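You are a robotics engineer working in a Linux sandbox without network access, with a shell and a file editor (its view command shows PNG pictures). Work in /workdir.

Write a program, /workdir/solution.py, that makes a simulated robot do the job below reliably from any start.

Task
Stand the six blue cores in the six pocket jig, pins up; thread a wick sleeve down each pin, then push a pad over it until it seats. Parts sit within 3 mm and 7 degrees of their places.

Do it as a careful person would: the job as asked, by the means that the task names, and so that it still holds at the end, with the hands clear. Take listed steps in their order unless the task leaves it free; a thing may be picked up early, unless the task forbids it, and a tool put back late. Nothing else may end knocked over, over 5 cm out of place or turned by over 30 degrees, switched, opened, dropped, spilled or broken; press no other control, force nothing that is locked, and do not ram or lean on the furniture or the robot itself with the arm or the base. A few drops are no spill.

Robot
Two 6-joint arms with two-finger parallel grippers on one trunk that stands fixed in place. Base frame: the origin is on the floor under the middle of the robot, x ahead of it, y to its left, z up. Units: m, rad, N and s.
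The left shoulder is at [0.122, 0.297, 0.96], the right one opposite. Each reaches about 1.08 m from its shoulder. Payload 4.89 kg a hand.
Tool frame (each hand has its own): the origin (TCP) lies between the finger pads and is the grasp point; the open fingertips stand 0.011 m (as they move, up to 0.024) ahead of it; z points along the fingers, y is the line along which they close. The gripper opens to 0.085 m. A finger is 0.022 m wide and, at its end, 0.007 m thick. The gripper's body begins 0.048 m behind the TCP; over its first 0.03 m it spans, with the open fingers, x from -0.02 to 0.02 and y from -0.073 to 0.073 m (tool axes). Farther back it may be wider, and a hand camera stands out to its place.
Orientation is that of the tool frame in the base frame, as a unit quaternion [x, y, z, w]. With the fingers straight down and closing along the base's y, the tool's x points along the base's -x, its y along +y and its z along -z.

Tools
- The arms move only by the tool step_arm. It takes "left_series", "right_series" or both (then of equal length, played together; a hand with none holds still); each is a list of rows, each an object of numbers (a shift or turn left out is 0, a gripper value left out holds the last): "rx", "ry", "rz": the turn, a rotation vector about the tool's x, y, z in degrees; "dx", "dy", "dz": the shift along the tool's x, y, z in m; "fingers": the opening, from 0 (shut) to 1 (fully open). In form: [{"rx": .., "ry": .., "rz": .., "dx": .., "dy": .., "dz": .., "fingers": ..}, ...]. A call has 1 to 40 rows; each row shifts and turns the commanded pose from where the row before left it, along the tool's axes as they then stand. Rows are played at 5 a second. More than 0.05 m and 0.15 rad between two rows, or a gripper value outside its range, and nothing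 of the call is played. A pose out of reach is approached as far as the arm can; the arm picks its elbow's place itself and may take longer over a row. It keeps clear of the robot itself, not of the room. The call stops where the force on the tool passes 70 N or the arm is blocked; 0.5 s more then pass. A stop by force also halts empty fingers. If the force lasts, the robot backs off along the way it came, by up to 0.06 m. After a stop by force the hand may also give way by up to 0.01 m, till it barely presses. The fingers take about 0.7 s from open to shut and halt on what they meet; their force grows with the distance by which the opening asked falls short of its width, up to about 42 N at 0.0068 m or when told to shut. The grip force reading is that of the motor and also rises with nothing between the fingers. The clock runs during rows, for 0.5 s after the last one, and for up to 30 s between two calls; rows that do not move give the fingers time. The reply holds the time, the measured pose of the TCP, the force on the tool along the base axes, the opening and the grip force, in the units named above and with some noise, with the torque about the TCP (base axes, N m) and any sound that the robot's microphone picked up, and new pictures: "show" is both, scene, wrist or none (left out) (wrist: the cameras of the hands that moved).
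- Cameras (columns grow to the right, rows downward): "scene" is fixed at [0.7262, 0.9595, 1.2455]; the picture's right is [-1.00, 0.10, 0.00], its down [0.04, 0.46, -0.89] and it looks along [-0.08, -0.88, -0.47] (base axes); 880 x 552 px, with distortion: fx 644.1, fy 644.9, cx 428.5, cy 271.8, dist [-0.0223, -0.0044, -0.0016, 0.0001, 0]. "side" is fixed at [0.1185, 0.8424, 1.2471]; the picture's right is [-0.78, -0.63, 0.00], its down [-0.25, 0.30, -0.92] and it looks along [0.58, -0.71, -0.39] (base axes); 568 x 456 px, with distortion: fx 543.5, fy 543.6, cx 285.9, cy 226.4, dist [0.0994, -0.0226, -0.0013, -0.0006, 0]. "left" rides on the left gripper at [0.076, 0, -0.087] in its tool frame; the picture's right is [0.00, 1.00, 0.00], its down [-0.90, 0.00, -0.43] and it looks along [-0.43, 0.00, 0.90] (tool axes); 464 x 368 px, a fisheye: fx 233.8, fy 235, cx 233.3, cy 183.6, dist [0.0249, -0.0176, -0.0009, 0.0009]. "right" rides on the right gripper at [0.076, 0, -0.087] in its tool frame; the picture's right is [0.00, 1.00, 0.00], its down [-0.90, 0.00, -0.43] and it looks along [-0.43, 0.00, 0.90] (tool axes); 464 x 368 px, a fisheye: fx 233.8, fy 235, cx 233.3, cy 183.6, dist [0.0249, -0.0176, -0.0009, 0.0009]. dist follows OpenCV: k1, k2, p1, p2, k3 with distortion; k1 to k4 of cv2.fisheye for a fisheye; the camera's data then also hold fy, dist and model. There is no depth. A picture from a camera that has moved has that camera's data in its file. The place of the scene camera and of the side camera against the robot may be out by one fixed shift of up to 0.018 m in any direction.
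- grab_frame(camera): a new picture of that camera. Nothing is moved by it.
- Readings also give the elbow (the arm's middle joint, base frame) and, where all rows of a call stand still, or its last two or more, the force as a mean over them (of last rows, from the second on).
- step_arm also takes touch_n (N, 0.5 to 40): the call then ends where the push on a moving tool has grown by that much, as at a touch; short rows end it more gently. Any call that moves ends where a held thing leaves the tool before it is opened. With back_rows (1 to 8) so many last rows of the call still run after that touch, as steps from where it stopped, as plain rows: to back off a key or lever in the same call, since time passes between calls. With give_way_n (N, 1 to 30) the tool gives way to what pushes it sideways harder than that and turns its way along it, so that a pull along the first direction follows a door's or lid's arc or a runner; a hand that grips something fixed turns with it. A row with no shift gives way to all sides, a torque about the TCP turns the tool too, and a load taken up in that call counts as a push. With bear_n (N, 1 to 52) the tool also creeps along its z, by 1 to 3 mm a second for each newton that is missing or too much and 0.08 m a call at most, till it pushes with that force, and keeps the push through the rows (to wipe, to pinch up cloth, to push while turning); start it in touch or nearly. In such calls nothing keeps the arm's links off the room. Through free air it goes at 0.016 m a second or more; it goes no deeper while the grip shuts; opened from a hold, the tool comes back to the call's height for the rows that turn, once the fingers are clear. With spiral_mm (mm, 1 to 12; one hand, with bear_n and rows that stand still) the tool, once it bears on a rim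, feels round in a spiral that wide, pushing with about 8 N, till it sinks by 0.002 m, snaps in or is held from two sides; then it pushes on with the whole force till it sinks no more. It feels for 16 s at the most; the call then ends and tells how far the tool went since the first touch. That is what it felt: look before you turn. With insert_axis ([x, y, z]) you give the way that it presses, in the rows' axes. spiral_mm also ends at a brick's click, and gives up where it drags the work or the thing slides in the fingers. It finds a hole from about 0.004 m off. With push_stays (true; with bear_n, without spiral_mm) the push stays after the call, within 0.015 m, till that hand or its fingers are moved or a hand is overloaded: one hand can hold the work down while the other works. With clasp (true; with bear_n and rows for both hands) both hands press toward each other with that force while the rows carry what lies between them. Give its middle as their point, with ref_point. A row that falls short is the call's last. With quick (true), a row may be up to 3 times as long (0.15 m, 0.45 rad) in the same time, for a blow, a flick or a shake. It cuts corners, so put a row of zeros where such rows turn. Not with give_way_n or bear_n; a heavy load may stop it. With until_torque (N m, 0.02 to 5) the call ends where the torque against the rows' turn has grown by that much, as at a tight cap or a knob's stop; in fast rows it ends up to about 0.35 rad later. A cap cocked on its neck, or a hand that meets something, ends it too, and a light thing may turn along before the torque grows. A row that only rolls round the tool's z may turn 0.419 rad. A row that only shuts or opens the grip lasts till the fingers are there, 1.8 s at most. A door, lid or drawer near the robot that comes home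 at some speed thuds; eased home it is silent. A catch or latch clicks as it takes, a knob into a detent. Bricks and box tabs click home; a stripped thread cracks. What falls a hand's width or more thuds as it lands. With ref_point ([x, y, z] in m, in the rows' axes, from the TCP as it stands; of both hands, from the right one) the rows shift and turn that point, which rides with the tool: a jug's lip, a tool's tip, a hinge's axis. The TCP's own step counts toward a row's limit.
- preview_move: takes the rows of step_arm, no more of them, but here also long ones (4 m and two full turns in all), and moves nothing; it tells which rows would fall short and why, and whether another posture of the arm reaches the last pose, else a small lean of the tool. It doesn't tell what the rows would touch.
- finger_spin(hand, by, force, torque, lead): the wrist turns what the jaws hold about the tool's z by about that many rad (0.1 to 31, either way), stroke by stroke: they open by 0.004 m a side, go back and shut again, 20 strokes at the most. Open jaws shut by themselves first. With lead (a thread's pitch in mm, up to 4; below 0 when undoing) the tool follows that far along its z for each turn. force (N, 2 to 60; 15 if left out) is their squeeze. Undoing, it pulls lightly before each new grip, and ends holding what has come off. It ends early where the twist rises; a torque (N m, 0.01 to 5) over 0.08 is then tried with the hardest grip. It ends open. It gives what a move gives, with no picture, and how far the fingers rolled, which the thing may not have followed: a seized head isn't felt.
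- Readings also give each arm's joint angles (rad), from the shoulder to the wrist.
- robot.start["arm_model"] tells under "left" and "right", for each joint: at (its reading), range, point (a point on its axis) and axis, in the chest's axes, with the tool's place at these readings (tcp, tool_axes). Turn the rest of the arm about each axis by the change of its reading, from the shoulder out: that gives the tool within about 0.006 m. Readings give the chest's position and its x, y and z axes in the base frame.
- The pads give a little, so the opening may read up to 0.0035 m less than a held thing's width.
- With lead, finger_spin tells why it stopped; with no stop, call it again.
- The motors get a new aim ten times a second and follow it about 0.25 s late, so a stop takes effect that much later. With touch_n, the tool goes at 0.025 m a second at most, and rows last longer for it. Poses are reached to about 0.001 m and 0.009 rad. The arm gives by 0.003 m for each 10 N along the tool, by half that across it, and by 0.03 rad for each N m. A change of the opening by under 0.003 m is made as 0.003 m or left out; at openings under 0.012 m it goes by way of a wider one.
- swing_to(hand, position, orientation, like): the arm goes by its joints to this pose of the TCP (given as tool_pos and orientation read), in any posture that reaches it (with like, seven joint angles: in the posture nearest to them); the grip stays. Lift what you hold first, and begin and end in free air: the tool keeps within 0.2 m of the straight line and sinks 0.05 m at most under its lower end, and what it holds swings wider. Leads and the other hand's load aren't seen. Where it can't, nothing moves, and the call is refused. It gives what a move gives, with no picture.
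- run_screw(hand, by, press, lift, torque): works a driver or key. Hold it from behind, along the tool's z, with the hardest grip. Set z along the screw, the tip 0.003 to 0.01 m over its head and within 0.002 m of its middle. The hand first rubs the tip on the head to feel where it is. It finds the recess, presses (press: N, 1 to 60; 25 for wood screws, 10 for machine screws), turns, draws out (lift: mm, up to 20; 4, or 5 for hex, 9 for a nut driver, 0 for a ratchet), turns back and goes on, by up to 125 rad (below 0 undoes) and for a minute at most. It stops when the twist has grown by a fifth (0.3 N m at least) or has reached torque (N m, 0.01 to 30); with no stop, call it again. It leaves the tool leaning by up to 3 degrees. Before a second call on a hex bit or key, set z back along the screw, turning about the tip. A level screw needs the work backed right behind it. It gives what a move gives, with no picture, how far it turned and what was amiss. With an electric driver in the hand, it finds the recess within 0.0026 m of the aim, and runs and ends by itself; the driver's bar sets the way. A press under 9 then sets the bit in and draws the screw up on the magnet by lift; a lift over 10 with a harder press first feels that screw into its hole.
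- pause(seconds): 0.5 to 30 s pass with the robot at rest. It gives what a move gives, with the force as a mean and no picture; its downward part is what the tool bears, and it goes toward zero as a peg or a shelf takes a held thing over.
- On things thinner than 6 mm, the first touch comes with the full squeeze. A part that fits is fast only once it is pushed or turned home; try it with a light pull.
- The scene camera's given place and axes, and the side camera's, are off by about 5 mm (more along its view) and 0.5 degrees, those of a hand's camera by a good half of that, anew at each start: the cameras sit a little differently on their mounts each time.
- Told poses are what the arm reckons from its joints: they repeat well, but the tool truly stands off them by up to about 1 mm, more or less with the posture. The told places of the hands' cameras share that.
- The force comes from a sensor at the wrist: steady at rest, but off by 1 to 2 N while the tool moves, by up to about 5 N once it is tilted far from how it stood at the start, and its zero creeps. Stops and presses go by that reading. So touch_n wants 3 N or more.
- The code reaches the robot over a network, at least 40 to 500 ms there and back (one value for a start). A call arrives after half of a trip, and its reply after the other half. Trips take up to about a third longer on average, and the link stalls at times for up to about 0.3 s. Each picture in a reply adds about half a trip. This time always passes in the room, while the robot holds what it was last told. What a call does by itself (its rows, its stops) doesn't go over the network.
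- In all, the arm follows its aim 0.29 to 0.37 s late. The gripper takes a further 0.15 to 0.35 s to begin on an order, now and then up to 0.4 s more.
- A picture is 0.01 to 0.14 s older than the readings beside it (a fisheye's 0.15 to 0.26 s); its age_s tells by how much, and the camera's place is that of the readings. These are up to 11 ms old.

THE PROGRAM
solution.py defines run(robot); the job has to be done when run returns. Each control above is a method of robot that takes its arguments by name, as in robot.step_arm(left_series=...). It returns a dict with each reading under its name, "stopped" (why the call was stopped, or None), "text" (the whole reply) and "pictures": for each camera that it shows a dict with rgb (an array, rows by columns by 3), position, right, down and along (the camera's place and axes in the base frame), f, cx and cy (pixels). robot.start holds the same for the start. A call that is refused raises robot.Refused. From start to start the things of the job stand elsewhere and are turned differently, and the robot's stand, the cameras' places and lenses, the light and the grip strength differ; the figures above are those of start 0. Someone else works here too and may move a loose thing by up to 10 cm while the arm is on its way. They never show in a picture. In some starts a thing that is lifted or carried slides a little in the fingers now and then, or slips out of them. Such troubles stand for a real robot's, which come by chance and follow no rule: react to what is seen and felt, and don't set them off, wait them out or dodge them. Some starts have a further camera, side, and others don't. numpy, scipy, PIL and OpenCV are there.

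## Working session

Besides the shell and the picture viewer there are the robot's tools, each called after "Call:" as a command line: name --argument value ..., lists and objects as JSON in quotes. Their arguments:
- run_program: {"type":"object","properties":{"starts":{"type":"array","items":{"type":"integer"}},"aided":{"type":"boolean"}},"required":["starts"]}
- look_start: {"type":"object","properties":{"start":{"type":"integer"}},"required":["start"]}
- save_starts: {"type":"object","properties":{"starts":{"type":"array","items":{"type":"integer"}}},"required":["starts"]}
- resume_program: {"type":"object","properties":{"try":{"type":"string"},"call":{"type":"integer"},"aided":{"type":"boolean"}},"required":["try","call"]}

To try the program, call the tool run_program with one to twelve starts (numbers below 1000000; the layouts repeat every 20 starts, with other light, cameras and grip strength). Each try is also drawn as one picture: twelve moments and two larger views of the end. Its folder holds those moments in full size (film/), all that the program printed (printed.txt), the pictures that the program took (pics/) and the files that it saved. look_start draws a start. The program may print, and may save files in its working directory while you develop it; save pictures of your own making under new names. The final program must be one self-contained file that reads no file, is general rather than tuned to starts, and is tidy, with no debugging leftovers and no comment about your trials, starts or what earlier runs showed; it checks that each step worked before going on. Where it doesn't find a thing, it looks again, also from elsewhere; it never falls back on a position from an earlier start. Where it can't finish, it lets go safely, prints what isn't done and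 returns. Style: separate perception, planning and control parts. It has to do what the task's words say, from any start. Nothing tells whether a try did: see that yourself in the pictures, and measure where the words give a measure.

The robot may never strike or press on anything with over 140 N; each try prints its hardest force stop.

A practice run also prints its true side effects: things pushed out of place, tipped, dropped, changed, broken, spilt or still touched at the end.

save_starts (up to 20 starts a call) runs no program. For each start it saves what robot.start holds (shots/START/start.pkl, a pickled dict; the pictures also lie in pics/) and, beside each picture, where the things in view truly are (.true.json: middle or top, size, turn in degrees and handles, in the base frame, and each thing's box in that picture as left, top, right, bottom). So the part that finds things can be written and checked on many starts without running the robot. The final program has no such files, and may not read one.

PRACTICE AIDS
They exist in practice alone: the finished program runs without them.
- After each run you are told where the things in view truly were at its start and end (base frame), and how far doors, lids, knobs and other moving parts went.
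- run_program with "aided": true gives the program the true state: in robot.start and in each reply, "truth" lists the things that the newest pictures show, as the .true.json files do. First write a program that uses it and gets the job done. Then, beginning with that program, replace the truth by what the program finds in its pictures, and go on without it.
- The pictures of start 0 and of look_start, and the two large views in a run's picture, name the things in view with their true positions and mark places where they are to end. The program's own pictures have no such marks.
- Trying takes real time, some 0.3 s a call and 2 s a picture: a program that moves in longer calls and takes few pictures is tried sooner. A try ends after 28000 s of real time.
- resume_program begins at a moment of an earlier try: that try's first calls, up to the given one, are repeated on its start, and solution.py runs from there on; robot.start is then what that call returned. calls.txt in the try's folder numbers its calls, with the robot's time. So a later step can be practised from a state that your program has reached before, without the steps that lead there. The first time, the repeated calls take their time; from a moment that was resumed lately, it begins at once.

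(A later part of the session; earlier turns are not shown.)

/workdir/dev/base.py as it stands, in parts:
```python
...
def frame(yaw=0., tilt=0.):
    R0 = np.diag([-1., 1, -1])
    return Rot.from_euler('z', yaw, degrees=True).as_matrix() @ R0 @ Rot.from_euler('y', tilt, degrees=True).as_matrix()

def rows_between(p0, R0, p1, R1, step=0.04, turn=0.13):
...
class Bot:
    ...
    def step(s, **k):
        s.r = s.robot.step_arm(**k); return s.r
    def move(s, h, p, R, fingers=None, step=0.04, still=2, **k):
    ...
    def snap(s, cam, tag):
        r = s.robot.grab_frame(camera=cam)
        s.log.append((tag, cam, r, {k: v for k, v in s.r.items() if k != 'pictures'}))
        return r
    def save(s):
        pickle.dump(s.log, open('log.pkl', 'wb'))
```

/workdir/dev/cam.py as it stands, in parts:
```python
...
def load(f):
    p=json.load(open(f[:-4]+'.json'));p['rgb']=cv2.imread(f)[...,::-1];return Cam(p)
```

View /workdir/pics/a.png

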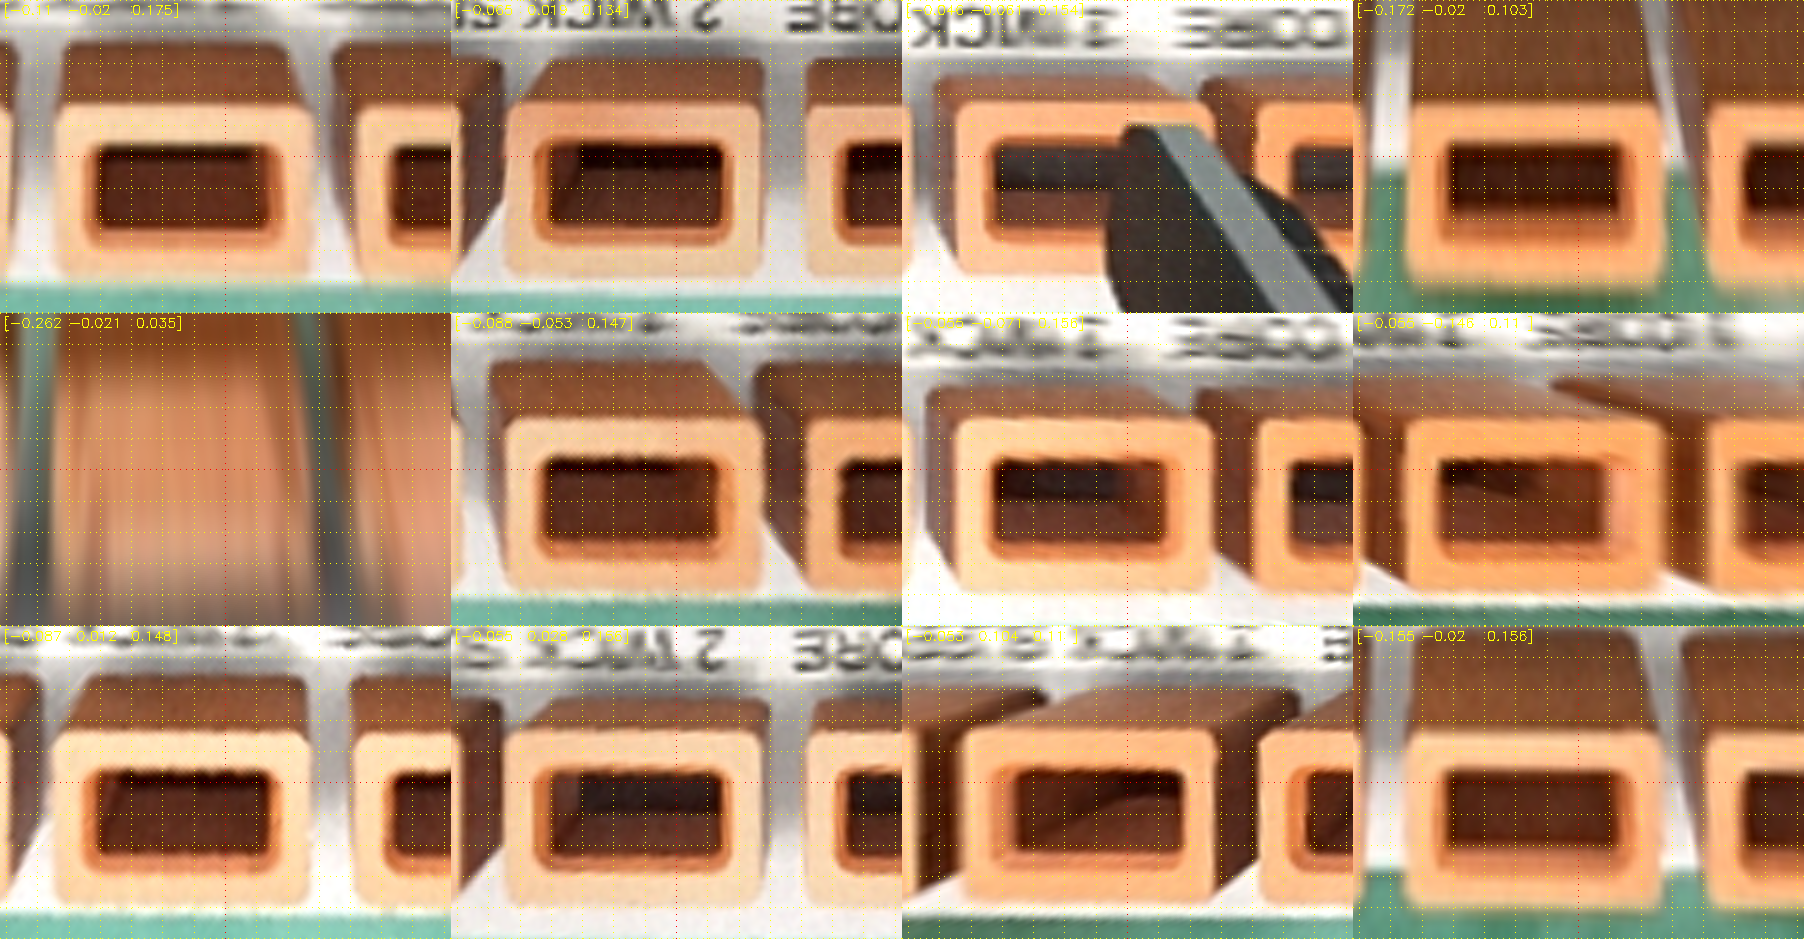

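```bash
mkdir -p /workdir/src; cd /workdir/src; cat > 00_head.py <<'E'
"""Stand six cores in the pocket jig, thread a sleeve on each pin, seat a pad over it.

The file has four parts: perception (cameras and what is measured with them), planning
(kinematics, clearances, grasps and paths), control (guarded motion) and the job itself.
Lengths are in metres, poses are 4 x 4 matrices in the robot's base frame.
"""
import itertools
from dataclasses import dataclass, field

import cv2
import numpy as np
from scipy import ndimage
from scipy.optimize import least_squares, minimize
from scipy.spatial.transform import Rotation

MM = 0.001
X, Y, Z = np.eye(3)
HANDS = ("left", "right")


def unit(v):
    return v / np.linalg.norm(v, axis=-1, keepdims=True)


def turn(vector):
    """Rotation matrix of a rotation vector."""
    return cv2.Rodrigues(np.asarray(vector, float))[0]


def turn_vector(rotation):
    return Rotation.from_matrix(rotation).as_rotvec()


def make_pose(position, rotation=np.eye(3)):
    pose = np.eye(4)
    pose[:3, :3], pose[:3, 3] = rotation, position
    return pose


def inverse(pose):
    return make_pose(-pose[:3, :3].T @ pose[:3, 3], pose[:3, :3].T)


def apply(pose, points):
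    return np.asarray(points, float) @ pose[:3, :3].T + pose[:3, 3]


def shifted(pose, shift):
    return make_pose(pose[:3, 3] + shift, pose[:3, :3])


def heading(angle):
    return np.array([np.cos(angle), np.sin(angle), 0.0])


def signed_angle(a, b, axis):
    """Angle about the axis that takes direction a to direction b."""
    cross = (a[1] * b[2] - a[2] * b[1], a[2] * b[0] - a[0] * b[2], a[0] * b[1] - a[1] * b[0])
    return np.arctan2(axis @ cross, a @ b - (a @ axis) * (b @ axis))


def tool_pose(position, yaw=0.0, tilt=0.0):
    """Fingers down and the camera towards the robot, then tilted and yawed (degrees)."""
    down = np.diag([-1.0, 1.0, -1.0])
    return make_pose(position, turn(Z * np.radians(yaw)) @ down @ turn(Y * np.radians(tilt)))

E
cat > 30_kin.py <<'E'

# ======================================================================================
# Planning
# ======================================================================================

class Kinematics:
    """Closed-form model of one arm, in the posture that it has at the start."""

    JOINTS = [0, 1, 3, 4, 5, 6]

    def __init__(self, start, hand):
        model = start["arm_model"][hand]
        chest = make_pose(start["chest position"], np.array(start["chest axes"]).T)
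        self.at = np.array(model["at"])[self.JOINTS]
        self.limits = np.array(model["range"])[self.JOINTS]
        self.points = apply(chest, np.array(model["point"])[self.JOINTS])
        self.axes = unit(np.array(model["axis"])[self.JOINTS] @ chest[:3, :3].T)
        rotation = Rotation.from_matrix(np.array(model["tool_axes"]).T).as_matrix()
        self.tool = chest @ make_pose(model["tcp"], rotation)
        tcp, along = self.tool[:3, 3], self.tool[:3, 2]
        self.hand_length = (tcp - self.points[4]) @ along
        wrist = tcp - self.hand_length * along
        self.side_offset = (wrist - self.points[0]) @ self.axes[1]
        self.wrist_offset = (wrist - self.points[3]) @ np.cross(along, self.axes[1])
        self.links = [self._in_plane(self.points[i + 1] - self.points[i]) for i in (1, 2)]

    def _in_plane(self, v):
        return v - (v @ self.axes[1]) * self.axes[1]

    def chain(self, joints):
        """The motion of each link from its place at the start."""
        motion, motions = np.eye(4), []
        for angle, point, axis in zip(joints - self.at, self.points, self.axes):
            rotation = turn(axis * angle)
            motion = motion @ make_pose(point - rotation @ point, rotation)
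            motions.append(motion)
        return motions

    def skeleton(self, joints):
        """Shoulder, elbow and the wrist's corner points."""
        motions = self.chain(joints)
        wrist = self.tool[:3, 3] - self.hand_length * self.tool[:3, 2]
        points = [apply(motions[i], self.points[i]) for i in (1, 2, 3, 4)]
        return np.array(points + [apply(motions[4], wrist)])

    def solve(self, pose):
        """Joint angles for a tool pose, whatever their limits; None if out of reach."""
        base, normal = self.points[0], self.axes[1]
        wrist = pose[:3, 3] - self.hand_length * pose[:3, 2]
        radius = np.hypot(*(wrist - base)[:2])
        if radius < 2 * abs(self.side_offset):
            return None
        azimuth = signed_angle(np.cross(normal, Z), wrist - base, Z)
        azimuth -= np.arcsin(self.side_offset / radius)
        back = turn(-Z * azimuth)
        rotation, wrist = back @ pose[:3, :3], base + back @ (wrist - base)
        offset = unit(np.cross(rotation[:, 2], normal))
        span = self._in_plane(wrist - self.wrist_offset * offset - self.points[1])
        upper, lower = np.linalg.norm(self.links, axis=1)
        cosine = (span @ span - upper ** 2 - lower ** 2) / (2 * upper * lower)
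        if abs(cosine) >= 1:
            return None
        elbow = np.arccos(cosine) - signed_angle(*self.links, normal)
        shoulder = signed_angle(self.links[0] + turn(normal * elbow) @ self.links[1], span, normal)
        pitch = signed_angle(np.cross(self.tool[:3, 2], normal), offset, normal)
        rotation = turn(-normal * pitch) @ rotation
        lean = signed_angle(self.tool[:3, 2], rotation[:, 2], self.axes[4])
        rotation = turn(-self.axes[4] * lean) @ rotation
        roll = signed_angle(self.tool[:3, 0], rotation[:, 0], self.axes[5])
        wrist_pitch = (pitch - shoulder - elbow) * (self.axes[3] @ normal)
        joints = self.at + [azimuth * self.axes[0, 2], shoulder, elbow, wrist_pitch, lean, roll]
        middle = self.limits.mean(axis=1)
        return middle + (joints - middle + np.pi) % (2 * np.pi) - np.pi

    def reach(self, pose):
        """Joint angles for a pose that lies well within the arm's limits, else None."""
        joints = self.solve(pose)
        if joints is None:
            return None
        low = self.limits[:, 0] + [0.05, 0.05, 0.25, 0.05, 0.05, 0.03]
        high = self.limits[:, 1] - [0.05, 0.05, 0.05, 0.05, 0.05, 0.03]
        regular = abs(np.sin(joints[4])) > 0.35
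        return joints if regular and (joints > low).all() and (joints < high).all() else None

    def between(self, first, last, count):
        """Poses on a straight line, with the wrist rolling the way its limits allow."""
        rolls = [self.solve(pose) for pose in (first, last)]
        if rolls[0] is None or rolls[1] is None:
            return None
        swing = np.cross(first[:3, 2], last[:3, 2])
        if np.linalg.norm(swing) > 1e-9:
            swing = unit(swing) * np.arctan2(np.linalg.norm(swing), first[:3, 2] @ last[:3, 2])
        poses = []
        for share in np.arange(1, count + 1) / count:
            position = first[:3, 3] + share * (last[:3, 3] - first[:3, 3])
            pose = make_pose(position, turn(swing * share) @ first[:3, :3])
            joints = self.solve(pose)
            if joints is None:
                return None
            roll = rolls[0][5] + share * (rolls[1][5] - rolls[0][5]) - joints[5]
            sense = np.sign(self.axes[5] @ self.tool[:3, 2])
            poses.append(pose @ make_pose(0, turn(Z * roll * sense)))
        poses[-1] = last
        return poses

E
cd /workdir; python3 - <<'E'
import pickle,time
exec(open('src/00_head.py').read()+open('src/30_kin.py').read())
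L=pickle.load(open('runs/005_start0/log.pkl','rb'))
s=pickle.load(open('shots/0/start.pkl','rb'))
for h in HANDS:
    k=Kinematics(s,h);print(k.hand_length,k.side_offset,k.wrist_offset)
    for l in L[5:]:
        if l[1]!=h: continue
        r=l[3];T=make_pose(r[h+'_tool_pos'],Rotation.from_quat(r[h+'_orientation']).as_matrix())
        t=time.time();q=k.solve(T);t=time.time()-t
        if q is None: print(None);continue
        print(np.round(q-np.array(r[h+'_joint angles'])[k.JOINTS],3),np.round(1000*((k.chain(q)[-1]@k.tool)-T)[:3,3],1),round(t*1000,2))
E
```

```text
0.24204135429783322 -0.13401938545651326 0.09998516275361889
[ 0.    -0.     0.001  0.001  0.    -0.001] [-0. -0. -0.] 0.46
[-0.001 -0.    -0.    -0.002 -0.001 -0.   ] [-0. -0. -0.] 0.23
[-0.002 -0.002  0.003  0.002 -0.001 -0.002] [-0. -0.  0.] 0.19
[-0.     0.001  0.     0.002  0.001 -0.001] [-0. -0. -0.] 0.18
[-0.001 -0.     0.001 -0.001 -0.    -0.   ] [ 0. -0. -0.] 0.26
[-0.001  0.    -0.001 -0.001  0.    -0.002] [-0. -0. -0.] 0.2
[ 0.     0.001  0.     0.    -0.001  0.   ] [ 0. -0. -0.] 0.17
[-0.     0.001 -0.001 -0.002 -0.001 -0.   ] [ 0. -0. -0.] 0.18
[-0.002 -0.001  0.001 -0.     0.     0.001] [-0. -0. -0.] 0.16
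[-0.001 -0.001  0.001 -0.001 -0.002 -0.001] [ 0.  0. -0.] 0.16
[-0.001 -0.001  0.    -0.001 -0.001 -0.001] [0. 0. 0.] 0.17
[-0.001 -0.    -0.001  0.001  0.    -0.   ] [0. 0. 0.] 0.17
[-0.001 -0.002  0.001  0.002  0.    -0.001] [-0. -0.  0.] 0.16
0.24203892931168816 0.13399539257343795 0.09998290673842758
[ 0.     0.002 -0.004 -0.002  0.001 -0.   ] [-0.  0.  0.] 0.18
[ 0.    -0.018  0.04   0.021 -0.    -0.   ] [-0.  0.  0.] 0.19
[-0.     0.007 -0.015 -0.008  0.    -0.001] [-0.  0. -0.] 0.17
[-0.    -0.    -0.001  0.002  0.    -0.001] [-0. -0.  0.] 0.17
[-0.001  0.     0.    -0.002 -0.     0.003] [-0. -0.  0.] 0.18
[-0.001  0.002 -0.005 -0.003 -0.002  0.002] [-0. -0.  0.] 0.17
[ 0.001  0.    -0.003 -0.002  0.     0.001] [-0.1 -0.1  0. ] 0.16
[-0.001  0.     0.001  0.001 -0.    -0.   ] [-0.1 -0.  -0. ] 0.18
[-0.001  0.001 -0.004 -0.004 -0.002  0.   ] [ 0.  0. -0.] 0.17
[ 0.001  0.001 -0.001 -0.     0.001  0.   ] [ 0. -0.  0.] 0.16
[ 0.001 -0.    -0.    -0.001 -0.    -0.001] [ 0.1 -0.1  0. ] 0.16
None
[ 0.001  0.001 -0.001 -0.002  0.    -0.   ] [0. 0. 0.] 0.15
```

```bash
cd /workdir; python3 - <<'E'
import pickle,time
exec(open('src/00_head.py').read()+open('src/30_kin.py').read())
np.set_printoptions(suppress=True,linewidth=200)
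for i in range(0,20,2):
  s=pickle.load(open(f'shots/{i}/start.pkl','rb'))
  for h in HANDS[:1+(i<4)]:
    k=Kinematics(s,h);p=s['pictures'][h]
    C=make_pose(p['position'],np.array([p['right'],p['down'],p['along']]).T)
    M=inverse(k.tool)@C
    print(i,h,np.round(M[:3,3]*1000,1),np.round(M[:3,2],4),p['f'],p['fy'],p['cx'],p['cy'],p['dist'],p['rgb'].shape,k.points[0].round(3))
E
cat > src/10_cam.py <<'E'

# ======================================================================================
# Perception
# ======================================================================================

class View:
    """One picture of a hand camera, with the hand's pose and opening at that moment."""

    def __init__(self, picture, mount, opening):
        axes = np.array([picture["right"], picture["down"], picture["along"]]).T
        self.told = make_pose(picture["position"], Rotation.from_matrix(axes).as_matrix())
        self.mount, self.opening = mount, opening
        self.tool = self.told @ inverse(mount.nominal)
        self.rgb = np.asarray(picture["rgb"], np.float32)
        self.focal = np.array([picture["f"], picture["fy"]])
        self.middle = np.array([picture["cx"], picture["cy"]])
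        self.distortion = np.array(picture["dist"])
        self._clear = None

    @property
    def pose(self):
        return self.told @ self.mount.correction

    @property
    def eye(self):
        return self.pose[:3, 3]

    def _bend(self, angle):
        return np.polyval([*self.distortion[::-1], 1.0], angle ** 2)

    def project(self, points, pose=None):
        pose = self.pose if pose is None else pose
        local = (np.asarray(points, float) - pose[:3, 3]) @ pose[:3, :3]
        radius = np.hypot(local[..., 0], local[..., 1]) + 1e-12
        angle = np.arctan2(radius, local[..., 2])
        scale = np.minimum(angle, 1.5) * self._bend(np.minimum(angle, 1.5)) / radius
        return local[..., :2] * scale[..., None] * self.focal + self.middle

    def ray(self, pixels):
        flat = (np.asarray(pixels, float) - self.middle) / self.focal
        radius = angle = np.hypot(flat[..., 0], flat[..., 1]) + 1e-12
        for _ in range(6):
            angle = radius / self._bend(angle)
        sideways = flat * (np.sin(angle) / radius)[..., None]
        return np.concatenate([sideways, np.cos(angle)[..., None]], -1) @ self.pose[:3, :3].T

    def on_plane(self, pixels, point, normal=Z):
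        ray = self.ray(pixels)
        return self.eye + ray * ((point - self.eye) @ normal / (ray @ normal))[..., None]

    def at(self, pixels, image=None):
        """Interpolated values of the picture, or of a map of the same size."""
        image = self.rgb if image is None else image
        pixels = np.asarray(pixels, np.float32)
        sheet = pixels.reshape(-1, pixels.shape[-2] if pixels.ndim > 1 else 1, 2)
        values = cv2.remap(image, sheet[..., 0], sheet[..., 1], cv2.INTER_LINEAR)
        return values.reshape(pixels.shape[:-1] + image.shape[2:])

    def sample(self, points, image=None):
        return self.at(self.project(points), image)

    @property
    def clear(self):
        """1 where the picture shows the room, 0 on the lens's rim and on the hand itself."""
        if self._clear is None:
            rows, columns = np.indices(self.rgb.shape[:2])
            radius = np.hypot(*((np.dstack([columns, rows]) - self.middle) / self.focal).T).T
            clear = (radius < 0.97).astype(np.uint8)
            clear[:2], clear[-2:], clear[:, :2], clear[:, -2:] = 0, 0, 0, 0
            hand = np.zeros_like(clear)
            for low, high in hand_boxes(self.opening)[:-HOUSING_BOXES]:
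                outline = self.project(apply(self.tool, box_points(low, high, 0.02)))
                cv2.fillConvexPoly(hand, cv2.convexHull(np.rint(outline).astype(np.int32)), 1)
            grown = 3 if self.mount.calibrated else 21
            clear[cv2.dilate(hand, np.ones((grown, grown), np.uint8)) > 0] = 0
            self._clear = clear.astype(np.float32)
        return self._clear

    def shows(self, points):
        return self.sample(points, self.clear) > 0.99


@dataclass
class Mount:
    """Where a camera sits on its hand: as told, and the correction found by calibration."""
    nominal: np.ndarray
    correction: np.ndarray = field(default_factory=lambda: np.eye(4))
    calibrated: bool = False


def grid(origin, across, down, half_across, half_down, step):
    """Points of a plane patch, as rows along 'down' and columns along 'across'."""
    a, b = (step * np.arange(-round(h / step), round(h / step) + 1) for h in (half_across, half_down))
    return origin + a[None, :, None] * across + b[:, None, None] * down


def peak(values):
    """Index, to a fraction, of the largest value along the last axis."""
    index = np.clip(values.argmax(-1), 1, values.shape[-1] - 2)
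    a, b, c = (np.take_along_axis(values, index[..., None] + k, -1)[..., 0] for k in (-1, 0, 1))
    return index + np.clip(0.5 * (a - c) / np.minimum(a - 2 * b + c, -1e-9), -1, 1)

E
cat > src/31_hand.py <<'E'

HOUSING_BOXES = 3


def fingertip(opening):
    """How far the fingertips stand ahead of the TCP."""
    return -0.028 + 0.91 * np.sqrt(0.05715 ** 2 - (opening / 2 - 0.0047) ** 2)


def hand_boxes(opening):
    """The gripper as boxes in the tool frame: fingers, links, palm, then the housings."""
    half, tip = opening / 2, fingertip(opening)
    boxes = []
    for side in (-1, 1):
        for x, inner, outer, back, front in (
                (0.011, half, half + 0.007, tip - 0.007, tip),
                (0.011, half, half + 0.0135, tip - 0.040, tip - 0.007),
                (0.014, half, half + 0.034, tip - 0.055, tip - 0.040),
                (0.019, min(half, 0.012), max(0.055, half + 0.033), -0.055, tip - 0.055),
                (0.019, 0.0, max(0.067, half + 0.030), -0.095, -0.055)):
            y = sorted((side * inner, side * outer))
            boxes.append(((-x, y[0], back), (x, y[1], front)))
    boxes.append(((-0.02, -0.025, -0.095), (0.02, 0.025, -0.048)))
    boxes.append(((-0.034, -0.034, -0.242), (0.034, 0.034, -0.097)))
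    boxes.append(((-0.055, -0.017, -0.120), (-0.028, 0.017, -0.083)))
    boxes.append(((0.062, -0.017, -0.114), (0.096, 0.017, -0.083)))
    return np.array(boxes)


def box_points(low, high, step):
    """Points on the surface of a box."""
    ticks = [np.linspace(a, b, 1 + max(1, int(np.ceil((b - a) / step)))) for a, b in zip(low, high)]
    points = np.stack(np.meshgrid(*ticks, indexing="ij"), -1).reshape(-1, 3)
    return points[((points == low) | (points == high)).any(axis=1)]

E
cat > dev/build.py <<'E'
import glob,sys
parts=sorted(glob.glob('/workdir/src/*.py'))
txt=''.join(open(p).read() for p in parts)
import re
open('/workdir/dev/lib.py','w').write(txt)
if len(sys.argv)>1:
    txt+='\n\n'+open(sys.argv[1]).read()
open('/workdir/solution.py','w').write(txt)
E
cat > dev/exp_survey.py <<'E'
import pickle,time,sys
sys.path.insert(0,'/workdir/dev')
def run(robot):
    import base
    print('wall',time.time())
    b = base.Bot(robot)
    b.step(left_series=base.rows_between(*b.pose('left'),np.array([0.68,0.33,1.02]),base.frame(0,0)))
    b.step(right_series=base.rows_between(*b.pose('right'),np.array([0.66,-0.17,1.02]),base.frame(0,0)))
    b.move('left',[0.68,0.33,1.02],base.frame(0,0));b.snap('left','first');b.snap('right','first')
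    b.save()
    print('wall',time.time())
E
python3 dev/build.py dev/exp_survey.py
```

```text
0 left [ 76.   -0.4 -87.6] [-0.4309 -0.      0.9024] 233.8 235.0 233.3 183.6 [ 0.0249 -0.0176 -0.0009  0.0009] (368, 464, 3) [0.06 0.42 0.96]
0 right [ 75.9  -0.3 -86.8] [-0.431   0.0002  0.9024] 233.8 235.0 233.3 183.6 [ 0.0249 -0.0176 -0.0009  0.0009] (368, 464, 3) [ 0.06 -0.42  0.96]
2 left [ 75.9   0.3 -87.2] [-0.431   0.0008  0.9024] 233.8 235.0 233.3 183.6 [ 0.0249 -0.0176 -0.0009  0.0009] (368, 464, 3) [0.06 0.42 0.96]
2 right [ 76.2   0.2 -86.5] [-0.4309  0.001   0.9024] 233.8 235.0 233.3 183.6 [ 0.0249 -0.0176 -0.0009  0.0009] (368, 464, 3) [ 0.06 -0.42  0.96]
4 left [ 76.   -0.1 -87.7] [-0.4304  0.0012  0.9026] 233.8 235.0 233.3 183.6 [ 0.0249 -0.0176 -0.0009  0.0009] (368, 464, 3) [0.06 0.42 0.96]
6 left [ 76.9   0.3 -87.2] [-0.4301  0.0007  0.9028] 233.8 235.0 233.3 183.6 [ 0.0249 -0.0176 -0.0009  0.0009] (368, 464, 3) [0.06 0.42 0.96]
8 left [ 75.7  -0.1 -87.2] [-0.4314  0.0001  0.9022] 233.8 235.0 233.3 183.6 [ 0.0249 -0.0176 -0.0009  0.0009] (368, 464, 3) [0.06 0.42 0.96]
10 left [ 76.8   0.3 -87. ] [-0.4307 -0.0002  0.9025] 233.8 235.0 233.3 183.6 [ 0.0249 -0.0176 -0.0009  0.0009] (368, 464, 3) [0.06 0.42 0.96]
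12 left [ 76.3   0.5 -87.8] [-0.4314  0.0006  0.9022] 233.8 235.0 233.3 183.6 [ 0.0249 -0.0176 -0.0009  0.0009] (368, 464, 3) [0.06 0.42 0.96]
14 left [ 76.2   0.7 -87.5] [-0.4302  0.0007  0.9026] 233.8 235.0 233.3 183.6 [ 0.0249 -0.0176 -0.0009  0.0009] (368, 464, 3) [0.06 0.42 0.96]
16 left [ 76.    0.  -87.3] [-0.4321 -0.0004  0.9018] 233.8 235.0 233.3 183.6 [ 0.0249 -0.0176 -0.0009  0.0009] (368, 464, 3) [0.06 0.42 0.96]
18 left [ 76.6   0.1 -87.2] [-0.4315 -0.0005  0.9021] 233.8 235.0 233.3 183.6 [ 0.0249 -0.0176 -0.0009  0.0009] (368, 464, 3) [0.06 0.42 0.96]
```

Call:
run_program --starts '[6,8,9,14]' --aided true

```text
start 6: the program ran to its end; ended at 6 s after 5 calls; force stops 0; side effects: none; picture: runs/006_start6/film.png
truly, at the start (base frame, m): blue core middle [0.871, 0.412, 0.773], turned 90.0 degrees; blue core middle [0.867, 0.357, 0.773], turned 86.0 degrees; blue core middle [0.863, 0.301, 0.773], turned 79.0 degrees; blue core middle [0.966, 0.405, 0.773], turned -96.0 degrees; blue core middle [0.962, 0.35, 0.773], turned -101.0 degrees; blue core middle [0.957, 0.294, 0.773], turned -92.0 degrees; bored pad middle [0.834, 0.076, 0.769], turned -136.0 degrees; bored pad middle [0.716, 0.112, 0.769], turned -93.0 degrees; bored pad middle [0.87, -0.345, 0.769], turned -131.0 degrees; bored pad middle [0.704, -0.092, 0.769], turned 159.0 degrees; bored pad middle [0.766, -0.11, 0.769], turned 118.0 degrees; bored pad middle [0.77, -0.366, 0.769], turned 94.0 degrees; wick holder middle [0.775, 0.06, 0.766], turned -90.0 degrees
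truly, at the end (base frame, m): blue core middle [0.871, 0.412, 0.773], turned 90.0 degrees; blue core middle [0.867, 0.357, 0.773], turned 86.0 degrees; blue core middle [0.863, 0.301, 0.773], turned 79.0 degrees; blue core middle [0.966, 0.405, 0.773], turned -96.0 degrees; blue core middle [0.962, 0.35, 0.773], turned -101.0 degrees; blue core middle [0.957, 0.294, 0.773], turned -92.0 degrees; bored pad middle [0.834, 0.076, 0.769], turned -136.0 degrees; bored pad middle [0.716, 0.112, 0.769], turned -93.0 degrees; bored pad middle [0.87, -0.345, 0.769], turned -131.0 degrees; bored pad middle [0.704, -0.092, 0.769], turned 159.0 degrees; bored pad middle [0.766, -0.11, 0.769], turned 118.0 degrees; bored pad middle [0.77, -0.366, 0.769], turned 94.0 degrees; sample stand middle [0.895, -0.204, 0.806], turned -90.0 degrees; shallow core tray middle [0.914, 0.353, 0.767], turned -94.0 degrees; wick holder middle [0.775, 0.06, 0.766], turned -90.0 degrees; belt start key middle [0.99, -0.272, 0.825], slid to -0.0 (shut 0.0, open 0.005)
truly, parts that move: belt start key slides from 0 (shut) to 5 (open) mm: -0 at the start, -0 to -0 on the way, -0 at the end
wall 1798393196.1924977
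left t 5.1 err [-1.   0.4 -0.1] [0.   0.11 0.  ] None [0.7, 1.0, 0.3] 0.0853
wall 1798393202.1183295

start 8: the program ran to its end; ended at 6 s after 5 calls; force stops 0; side effects: none; picture: runs/006_start8/film.png
truly, at the start (base frame, m): blue core middle [0.663, 0.424, 0.773], turned 94.0 degrees; blue core middle [0.663, 0.368, 0.773], turned 90.0 degrees; blue core middle [0.662, 0.312, 0.773], turned 83.0 degrees; blue core middle [0.758, 0.423, 0.773], turned -92.0 degrees; blue core middle [0.757, 0.367, 0.773], turned -97.0 degrees; long wick sleeve middle [0.595, -0.026, 0.776], turned -93.0 degrees; blue core middle [0.757, 0.311, 0.773], turned -88.0 degrees; long wick sleeve middle [0.593, -0.06, 0.776], turned -93.0 degrees; bored pad middle [0.615, -0.164, 0.769], turned -167.0 degrees; bored pad middle [0.613, -0.293, 0.769], turned -6.0 degrees; bored pad middle [0.533, 0.092, 0.769], turned 163.0 degrees; bored pad middle [0.726, -0.119, 0.769], turned 16.0 degrees; bored pad middle [0.525, -0.217, 0.769], turned -116.0 degrees; bored pad middle [0.534, 0.035, 0.769], turned 119.0 degrees; sample stand middle [0.695, -0.204, 0.806], turned -90.0 degrees; shallow core tray middle [0.71, 0.367, 0.767], turned -91.0 degrees
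truly, at the end (base frame, m): blue core middle [0.663, 0.424, 0.773], turned 94.0 degrees; long wick sleeve middle [0.603, 0.11, 0.776], turned -93.0 degrees; blue core middle [0.663, 0.368, 0.773], turned 90.0 degrees; long wick sleeve middle [0.601, 0.076, 0.776], turned -93.0 degrees; blue core middle [0.662, 0.312, 0.773], turned 83.0 degrees; long wick sleeve middle [0.599, 0.042, 0.776], turned -93.0 degrees; blue core middle [0.758, 0.423, 0.773], turned -92.0 degrees; long wick sleeve middle [0.597, 0.008, 0.776], turned -93.0 degrees; blue core middle [0.757, 0.367, 0.773], turned -97.0 degrees; long wick sleeve middle [0.595, -0.026, 0.776], turned -93.0 degrees; blue core middle [0.757, 0.311, 0.773], turned -88.0 degrees; long wick sleeve middle [0.593, -0.06, 0.776], turned -93.0 degrees; bored pad middle [0.615, -0.164, 0.769], turned -167.0 degrees; bored pad middle [0.613, -0.293, 0.769], turned -6.0 degrees; bored pad middle [0.533, 0.092, 0.769], turned 163.0 degrees; bored pad middle [0.726, -0.119, 0.769], turned 16.0 degrees
truly, parts that move: top left parts cabinet drawer slides from 0 (shut) to 125 (open) mm: 0 at the start, 0 to 0 on the way, 0 at the end; belt start key slides from 0 (shut) to 5 (open) mm: -0 at the start, -0 to -0 on the way, -0 at the end
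wall 1798393196.480338
left t 4.8 err [-0.1  0.1  0.1] [0.   0.11 0.  ] None [-0.2, 0.0, 0.1] 0.0852
wall 1798393202.5516624

start 9: the program ran to its end; ended at 6 s after 5 calls; force stops 0; side effects: none; picture: runs/006_start9/film.png
truly, at the start (base frame, m): blue core middle [0.813, 0.47, 0.773], turned 103.0 degrees; long wick sleeve middle [0.776, 0.253, 0.776], turned -108.0 degrees; blue core middle [0.822, 0.415, 0.773], turned 99.0 degrees; long wick sleeve middle [0.765, 0.221, 0.776], turned -108.0 degrees; blue core middle [0.83, 0.36, 0.773], turned 92.0 degrees; long wick sleeve middle [0.755, 0.188, 0.776], turned -108.0 degrees; blue core middle [0.907, 0.485, 0.773], turned -83.0 degrees; long wick sleeve middle [0.745, 0.156, 0.776], turned -108.0 degrees; blue core middle [0.915, 0.429, 0.773], turned -88.0 degrees; long wick sleeve middle [0.735, 0.123, 0.776], turned -108.0 degrees; blue core middle [0.924, 0.374, 0.773], turned -79.0 degrees; long wick sleeve middle [0.724, 0.091, 0.776], turned -108.0 degrees; bored pad middle [0.705, -0.115, 0.769], turned 50.0 degrees; bored pad middle [0.805, -0.14, 0.769], turned -100.0 degrees; bored pad middle [0.769, 0.005, 0.769], turned 83.0 degrees; bored pad middle [0.984, 0.146, 0.769], turned 118.0 degrees
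truly, at the end (base frame, m): blue core middle [0.813, 0.47, 0.773], turned 103.0 degrees; long wick sleeve middle [0.776, 0.253, 0.776], turned -108.0 degrees; blue core middle [0.822, 0.415, 0.773], turned 99.0 degrees; long wick sleeve middle [0.765, 0.221, 0.776], turned -108.0 degrees; blue core middle [0.83, 0.36, 0.773], turned 92.0 degrees; long wick sleeve middle [0.755, 0.188, 0.776], turned -108.0 degrees; blue core middle [0.907, 0.485, 0.773], turned -83.0 degrees; long wick sleeve middle [0.745, 0.156, 0.776], turned -108.0 degrees; blue core middle [0.915, 0.429, 0.773], turned -88.0 degrees; long wick sleeve middle [0.735, 0.123, 0.776], turned -108.0 degrees; blue core middle [0.924, 0.374, 0.773], turned -79.0 degrees; long wick sleeve middle [0.724, 0.091, 0.776], turned -108.0 degrees; bored pad middle [0.705, -0.115, 0.769], turned 50.0 degrees; bored pad middle [0.805, -0.14, 0.769], turned -100.0 degrees; bored pad middle [0.769, 0.005, 0.769], turned 83.0 degrees; bored pad middle [0.984, 0.146, 0.769], turned 118.0 degrees
wall 1798393196.1568186
left t 4.5 err [-0.1  0.1 -0.9] [0. 0. 0.] None [-0.6, 0.8, 0.0] 0.0853
wall 1798393201.2017615

start 14: the program ran to its end; ended at 9 s after 5 calls; force stops 0; side effects: none; picture: runs/006_start14/film.png
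truly, at the start (base frame, m): blue core middle [0.639, 0.535, 0.773], turned 97.0 degrees; blue core middle [0.641, 0.479, 0.773], turned 93.0 degrees; blue core middle [0.644, 0.423, 0.773], turned 87.0 degrees; blue core middle [0.733, 0.54, 0.773], turned -88.0 degrees; blue core middle [0.736, 0.484, 0.773], turned -93.0 degrees; blue core middle [0.739, 0.428, 0.773], turned -85.0 degrees; bored pad middle [0.758, -0.271, 0.769], turned 164.0 degrees; bored pad middle [0.683, -0.137, 0.769], turned -178.0 degrees; bored pad middle [0.579, -0.157, 0.769], turned -99.0 degrees; bored pad middle [0.63, 0.099, 0.769], turned 123.0 degrees; bored pad middle [0.64, 0.007, 0.769], turned -82.0 degrees; bored pad middle [0.697, 0.096, 0.771], turned 174.0 degrees; sample stand middle [0.745, -0.104, 0.806], turned -90.0 degrees; shallow core tray middle [0.689, 0.481, 0.767], turned -87.0 degrees; wick holder middle [0.606, 0.243, 0.766], turned -113.0 degrees; belt start key middle [0.84, -0.172, 0.825], slid to -0.0 (shut 0.0, open 0.005)
truly, at the end (base frame, m): blue core middle [0.639, 0.535, 0.773], turned 97.0 degrees; long wick sleeve middle [0.639, 0.322, 0.776], turned -113.0 degrees; blue core middle [0.641, 0.479, 0.773], turned 93.0 degrees; long wick sleeve middle [0.626, 0.29, 0.776], turned -113.0 degrees; blue core middle [0.644, 0.423, 0.773], turned 87.0 degrees; long wick sleeve middle [0.613, 0.259, 0.776], turned -113.0 degrees; blue core middle [0.733, 0.54, 0.773], turned -88.0 degrees; long wick sleeve middle [0.599, 0.227, 0.776], turned -113.0 degrees; blue core middle [0.736, 0.484, 0.773], turned -93.0 degrees; long wick sleeve middle [0.586, 0.196, 0.776], turned -113.0 degrees; blue core middle [0.739, 0.428, 0.773], turned -85.0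 degrees; long wick sleeve middle [0.573, 0.165, 0.776], turned -113.0 degrees; bored pad middle [0.758, -0.271, 0.769], turned 164.0 degrees; bored pad middle [0.683, -0.137, 0.769], turned -178.0 degrees; bored pad middle [0.579, -0.157, 0.769], turned -99.0 degrees; bored pad middle [0.63, 0.099, 0.769], turned 123.0 degrees
truly, parts that move: belt start key slides from 0 (shut) to 5 (open) mm: -0 at the start, -0 to -0 on the way, -0 at the end; top third parts cabinet drawer slides from 0 (shut) to 125 (open) mm: 0 at the start, 0 to 0 on the way, 0 at the end; belt stop key slides from 0 (shut) to 5 (open) mm: -0 at the start, -0 to -0 on the way, -0 at the end
wall 1798393197.652983
left t 7.5 err [ 0.8  0.  -0.5] [0. 0. 0.] None [-0.6, -0.5, -0.4] 0.0852
wall 1798393205.259652
```

```bash
cd /workdir; grep wall runs/*/printed.txt
```

```text
runs/006_start14/printed.txt:wall 1798393197.652983
runs/006_start14/printed.txt:wall 1798393205.259652
runs/006_start6/printed.txt:wall 1798393196.1924977
runs/006_start6/printed.txt:wall 1798393202.1183295
runs/006_start8/printed.txt:wall 1798393196.480338
runs/006_start8/printed.txt:wall 1798393202.5516624
runs/006_start9/printed.txt:wall 1798393196.1568186
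runs/006_start9/printed.txt:wall 1798393201.2017615
```

```bash
cd /workdir/src; cat > 05_parts.py <<'E'

# Sizes of the parts and fixtures. A part's frame has x along its width and z along its pin or bore.
BENCH_GUESS = 0.76
WORKSPACE = ((0.40, -0.55), (1.15, 0.68))
POCKETS, POCKET_PITCH, POCKET_HEIGHT = 6, 50 * MM, 26.5 * MM
POCKET_BLOCK = np.array([41.0, 27.0]) * MM
POCKET_MOUTH = np.array([31.6, 17.6]) * MM
POCKET_HOLE = np.array([27.6, 13.6]) * MM
POCKET_CHAMFER = 3 * MM

E
cat > 12_jig.py <<'E'

def orange_map(rgb):
    red, green, blue = np.moveaxis(rgb, -1, 0)
    hue = (green - blue) / np.maximum(red - blue, 1)
    return red * ((red - blue > 0.17 * red + 8) & (hue > 0.2) & (hue < 0.74))


def pocket_offsets():
    return (np.arange(POCKETS) - (POCKETS - 1) / 2) * POCKET_PITCH


def jig_pose(middle, angle):
    """The jig's frame: amid the pockets' rims, x along the row, y towards the robot."""
    return make_pose(middle, turn(Z * angle))


def find_jig(view):
    """Rough pose of the jig from one picture, by matching its row of orange rims."""
    step = 1.5 * MM
    low, high = np.array(WORKSPACE)
    middle = np.array([*(low + high) / 2, BENCH_GUESS + POCKET_HEIGHT])
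    points = grid(middle, X, Y, *(high - low) / 2, step)
    image = view.sample(points, orange_map(view.rgb) * view.clear)
    patch = grid(0, X, Y, 0.19, 0.19, step)
    best = (0.0, None)
    for angle in np.radians(np.arange(0, 180, 2.5)):
        local = patch @ turn(Z * angle)
        along = np.abs(local[..., 0] % POCKET_PITCH - POCKET_PITCH / 2)
        within = lambda size: (along < size[0] / 2) & (np.abs(local[..., 1]) < size[1] / 2)
        row = np.abs(local[..., 0]) < POCKETS * POCKET_PITCH / 2
        template = (row * (within(POCKET_BLOCK) - 2.0 * within(POCKET_HOLE))).astype(np.float32)
        score = cv2.filter2D(image, -1, template, borderType=cv2.BORDER_CONSTANT)
        score /= np.maximum(template, 0).sum()
        if score.max() > best[0]:
            best = (score.max(), jig_pose(points.reshape(-1, 3)[score.argmax()], angle))
    return best[1] if best[0] > 60 else None


def measure_pocket(view, pocket, search):
    """Pixel of the middle of an empty pocket's rim, from the four edges of its dark hole."""
    step = 0.25 * MM
    eye = apply(inverse(pocket), view.eye)
    if eye[2] < 0.5 * np.linalg.norm(eye):
        return None
    shrink = eye[2] / (eye[2] + POCKET_CHAMFER)
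    low = np.maximum(eye[:2] + (-POCKET_HOLE / 2 - eye[:2]) * shrink, -POCKET_MOUTH / 2)
    high = np.minimum(eye[:2] + (POCKET_HOLE / 2 - eye[:2]) * shrink, POCKET_MOUTH / 2)
    patch = grid(np.append((low + high) / 2, 0), X, Y, *(POCKET_BLOCK / 2 + search), step)
    image = view.sample(apply(pocket, patch))[..., 0]
    size = np.rint((high - low) / step).astype(int)
    template = np.pad(np.zeros(size[::-1], np.float32), 16, constant_values=1)
    score = cv2.matchTemplate(image, template, cv2.TM_CCOEFF_NORMED)
    if score.max() < 0.7:
        return None
    corner = np.array(np.unravel_index(score.argmax(), score.shape))[::-1] + 15.5
    middle = np.zeros(2)
    for axis, picture in enumerate((image, image.T)):
        first = int(corner[1 - axis]) + 10
        profile = picture[first:first + size[1 - axis] - 18].mean(axis=0)
        slope = ndimage.gaussian_filter1d(profile, 1.5, order=1)
        edges = []
        for place, sign in ((corner[axis], -1), (corner[axis] + size[axis], 1)):
            begin = int(place) - 7
            weight = np.maximum(sign * slope[begin:begin + 16], 0) ** 3
            edges.append(begin + weight @ np.arange(16) / (weight.sum() + 1e-9))
        if abs(edges[1] - edges[0] - size[axis]) * step > 1.8 * MM:
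            return None
        middle[axis] = (np.mean(edges) - (picture.shape[1] - 1) / 2) * step
    found = pocket @ make_pose(np.append(middle, 0))
    outline = apply(found, grid(0, X, Y, 0.017, 0.010, 0.005).reshape(-1, 3))
    return view.project(found[:3, 3]) if view.shows(outline).all() else None


def calibrate(views, jig):
    """Fit the camera's mount and the jig's pose to the pockets in pictures of one hand.

    Sets the mount's correction; returns the jig's pose and how often each pocket was seen.
    """
    mount = views[0].mount
    spread = np.array([4 * MM, 4 * MM, 8 * MM, 0.006, 0.006, 0.006])
    angle = np.arctan2(jig[1, 0], jig[0, 0])
    state = np.array([*mount.correction[:3, 3], *turn_vector(mount.correction[:3, :3]),
                      *jig[:3, 3], angle])

    def errors(x):
        correction = make_pose(x[:3], turn(x[3:6]))
        pockets = apply(jig_pose(x[6:9], x[9]), np.outer(pocket_offsets(), X))
        pixels = [view.project(pockets[index], view.told @ correction) - pixel
                  for view, index, pixel in seen]
        return np.concatenate([np.ravel(pixels) / 0.3, x[:6] / spread, [(x[8] - jig[2, 3]) / 0.02]])

    for search in (14 * MM, 5 * MM, 3 * MM):
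        seen = []
        for view, (index, offset) in itertools.product(views, enumerate(pocket_offsets())):
            pocket = jig_pose(state[6:9], state[9]) @ make_pose(offset * X)
            pixel = measure_pocket(view, pocket, search)
            if pixel is not None:
                seen.append((view, index, pixel))
        if len(seen) < 3:
            return jig, np.zeros(POCKETS, int)
        fit = least_squares(errors, state, loss="soft_l1", x_scale=0.001)
        state = fit.x
        mount.correction = make_pose(state[:3], turn(state[3:6]))
    trace("calibrate", len(seen), state[:3] * 1000, np.degrees(state[3:6]), state[6:9] * 1000, np.degrees(state[9]), "rms px", 0.3 * np.sqrt(np.mean(fit.fun[:-7] ** 2)))
    return jig_pose(state[6:9], state[9]), np.bincount([s[1] for s in seen], minlength=POCKETS)

E
cat > 01_trace.py <<'E'

np.set_printoptions(suppress=True, precision=2, linewidth=200)
TRACE = {"file": None, "time": 0.0, "views": []}


def trace(*items):
    items = [round(float(i), 2) if isinstance(i, (float, np.floating)) else i for i in items]
    print("%.1f" % TRACE["time"], *items, file=TRACE["file"], flush=True)

E
cd /workdir; python3 dev/build.py; python3 - <<'E'
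import pickle,time,sys
sys.path.insert(0,'dev')
from lib import *
L=pickle.load(open('runs/005_start0/log.pkl','rb'))
s=pickle.load(open('shots/0/start.pkl','rb'))
for h in HANDS:
    m=Mount(make_pose([0.076,0,-0.087],np.array([[0,1,0],[-0.9023,0,-0.431],[-0.431,0,0.9023]]).T))
    V=[View(l[2]['pictures'][h],m,0.085) for l in L if l[0]=='cal' and l[1]==h]
    t=time.time();J=find_jig(V[8]);print(J[:3,3],J[:3,0],time.time()-t)
    J[1,3]=0.16 if h=='right' else J[1,3]
    t=time.time();J,n=calibrate(V,J);print(n,time.time()-t)
    for sub in ([0,2,3,6,10],[8,1,3,7,11]):
        m.correction=np.eye(4);calibrate([V[i] for i in sub],J)
E
```

```text
[0.84 0.16 0.79] [0. 1. 0.] 1.3947322368621826
0.0 calibrate 21 [0.16 2.24 1.25] [ 0.01 -0.    0.01] [843.3  158.68 787.94] 89.79 rms px 0.57
[0 4 7 7 3 0] 0.9708218574523926
0.0 calibrate 8 [-1.24  3.86 -1.43] [0.12 0.34 0.06] [843.42 158.78 790.71] 89.91 rms px 0.39
[0.84 0.16 0.79] [0. 1. 0.] 1.4889650344848633
0.0 calibrate 29 [ -1.56  -0.35 -14.55] [-0.29  0.19 -0.06] [843.21 162.51 787.3 ] 89.94 rms px 0.45
[6 6 9 3 1 4] 1.0947871208190918
0.0 calibrate 10 [-1.03 -3.03 -8.61] [-0.23  0.01  0.02] [843.54 162.16 779.93] 89.83 rms px 0.23
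0.0 calibrate 10 [ -1.01   1.17 -16.03] [-0.22  0.01 -0.01] [843.58 162.35 788.87] 89.81 rms px 0.31
```

```bash
cd /workdir; sed -i 's/6, 50 \* MM, 26.5/6, 48 * MM, 26.5/' src/05_parts.py; python3 dev/build.py; cat > dev/t_cal.py <<'E'
import pickle,time,sys
sys.path.insert(0,'dev')
from lib import *
L=pickle.load(open('runs/005_start0/log.pkl','rb'))
s=pickle.load(open('shots/0/start.pkl','rb'))
for h in HANDS:
    m=Mount(make_pose([0.076,0,-0.087],np.array([[0,1,0],[-0.9023,0,-0.431],[-0.431,0,0.9023]]).T))
    V=[View(l[2]['pictures'][h],m,0.085) for l in L if l[0]=='cal' and l[1]==h]
    t=time.time();J=find_jig(V[8]);print(J[:3,3]*1000,J[:3,0],time.time()-t)
    t=time.time();J,n=calibrate(V,J);print(n,time.time()-t)
    for i,v in enumerate(V):
        o=[]
        for off in pocket_offsets():
            P=J@make_pose(off*X);p=measure_pocket(v,P,0.003)
            o.append('     -     ' if p is None else '%5.2f %5.2f'%tuple(apply(inverse(P),v.on_plane(p,P[:3,3]))[:2]*1000))
        print(i,' | '.join(o))
    for sub in ([0,2,3,6,10],[8,1,3,7,11]):
        m.correction=np.eye(4);calibrate([V[i] for i in sub],J)
E
python3 dev/t_cal.py
```

```text
[839.5 159.5 786.5] [0. 1. 0.] 1.3463754653930664
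0.0 calibrate 34 [1.01 1.31 8.49] [ 0.09 -0.23 -0.34] [840.76 159.4  787.69] 90.0 rms px 0.31
[ 2  5  9 10  6  2] 0.9552991390228271
0      -      |      -      |  0.17 -0.38 |  0.06 -0.28 |      -      |      -     
1  0.28  0.15 | -0.02  0.10 |      -      |  0.03  0.11 | -0.03  0.34 |      -     
2      -      |      -      | -0.03  1.21 |      -      |      -      |  0.18  0.76
3      -      |      -      |      -      |      -      |      -      |      -     
4      -      |      -      |      -      |      -      |      -      |      -     
5  0.26 -0.06 |  0.27 -0.07 |  0.10 -0.11 |  0.06 -0.12 |  0.29 -0.21 |      -     
6      -      | -0.14  0.13 | -0.06  0.04 |  0.01 -0.03 |      -      |      -     
7      -      | -0.01 -0.02 |  0.04 -0.18 | -0.10 -0.31 |      -      |      -     
8      -      |      -      | -0.05  0.15 | -0.14  0.24 | -0.16  0.22 |      -     
9      -      | -0.27 -0.13 | -0.20 -0.18 | -0.12 -0.19 | -0.04 -0.23 |  0.22 -0.29
10      -      |      -      |      -      | -0.04  0.03 | -0.10 -0.01 |      -     
11      -      |      -      |  1.27  0.44 |  0.48  0.23 | -0.05 -0.02 |      -     
12      -      |      -      | -0.03 -0.02 | -0.17  0.10 |      -      |      -     
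0.0 calibrate 9 [0.91 2.77 6.04] [ 0.2  -0.25  0.02] [840.7  158.98 790.45] 89.53 rms px 0.12
0.0 calibrate 13 [0.73 2.26 7.57] [ 0.12 -0.13 -0.14] [841.05 159.32 788.39] 89.83 rms px 0.13
[839.5 158.  786.5] [0. 1. 0.] 1.257713794708252
0.0 calibrate 35 [-0.88 -0.59 -7.06] [-0.1  -0.02  0.02] [840.94 159.39 787.14] 89.83 rms px 0.22
[ 6 10 10  4  1  4] 0.9759054183959961
0 -0.06  0.20 | -0.38  0.24 | -0.43  0.26 |      -      |      -      | -0.51  0.34
1      -      |  0.16 -0.41 | -0.11 -0.32 |      -      |      -      |  0.76 -0.28
2      -      | -0.31 -0.33 | -0.52 -0.26 |      -      |      -      | -0.25 -0.08
3      -      |      -      |      -      |      -      |      -      |      -     
4      -      |      -      |      -      |      -      |      -      |      -     
5  0.11  0.14 | -0.10  0.16 | -0.06  0.06 | -0.05  0.06 |      -      |      -     
6  0.17  0.39 |  0.06  0.21 |      -      |      -      |      -      |      -     
7  0.25 -0.01 | -0.08 -0.09 |  0.15 -0.19 |      -      |      -      |      -     
8  0.05  0.03 |  0.12  0.11 | -0.20  0.20 |      -      |      -      |  0.08  0.00
9  0.11 -0.18 |      -      |  0.10  0.08 |  0.19  0.18 |  0.39  0.28 |      -     
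10      -      | -0.09 -0.22 | -0.16 -0.03 | -0.08  0.04 |      -      |      -     
11      -      |  0.07 -0.17 |  0.18 -0.07 |  0.08  0.02 |      -      |      -     
12      -      | -0.34 -0.27 | -0.09  0.01 |      -      |      -      |      -     
0.0 calibrate 12 [-0.83 -2.71 -3.52] [-0.19 -0.05  0.12] [841.03 159.16 783.05] 89.68 rms px 0.22
0.0 calibrate 13 [-0.78 -0.88 -6.88] [-0.14 -0.04  0.01] [840.98 159.52 787.  ] 89.83 rms px 0.15
```

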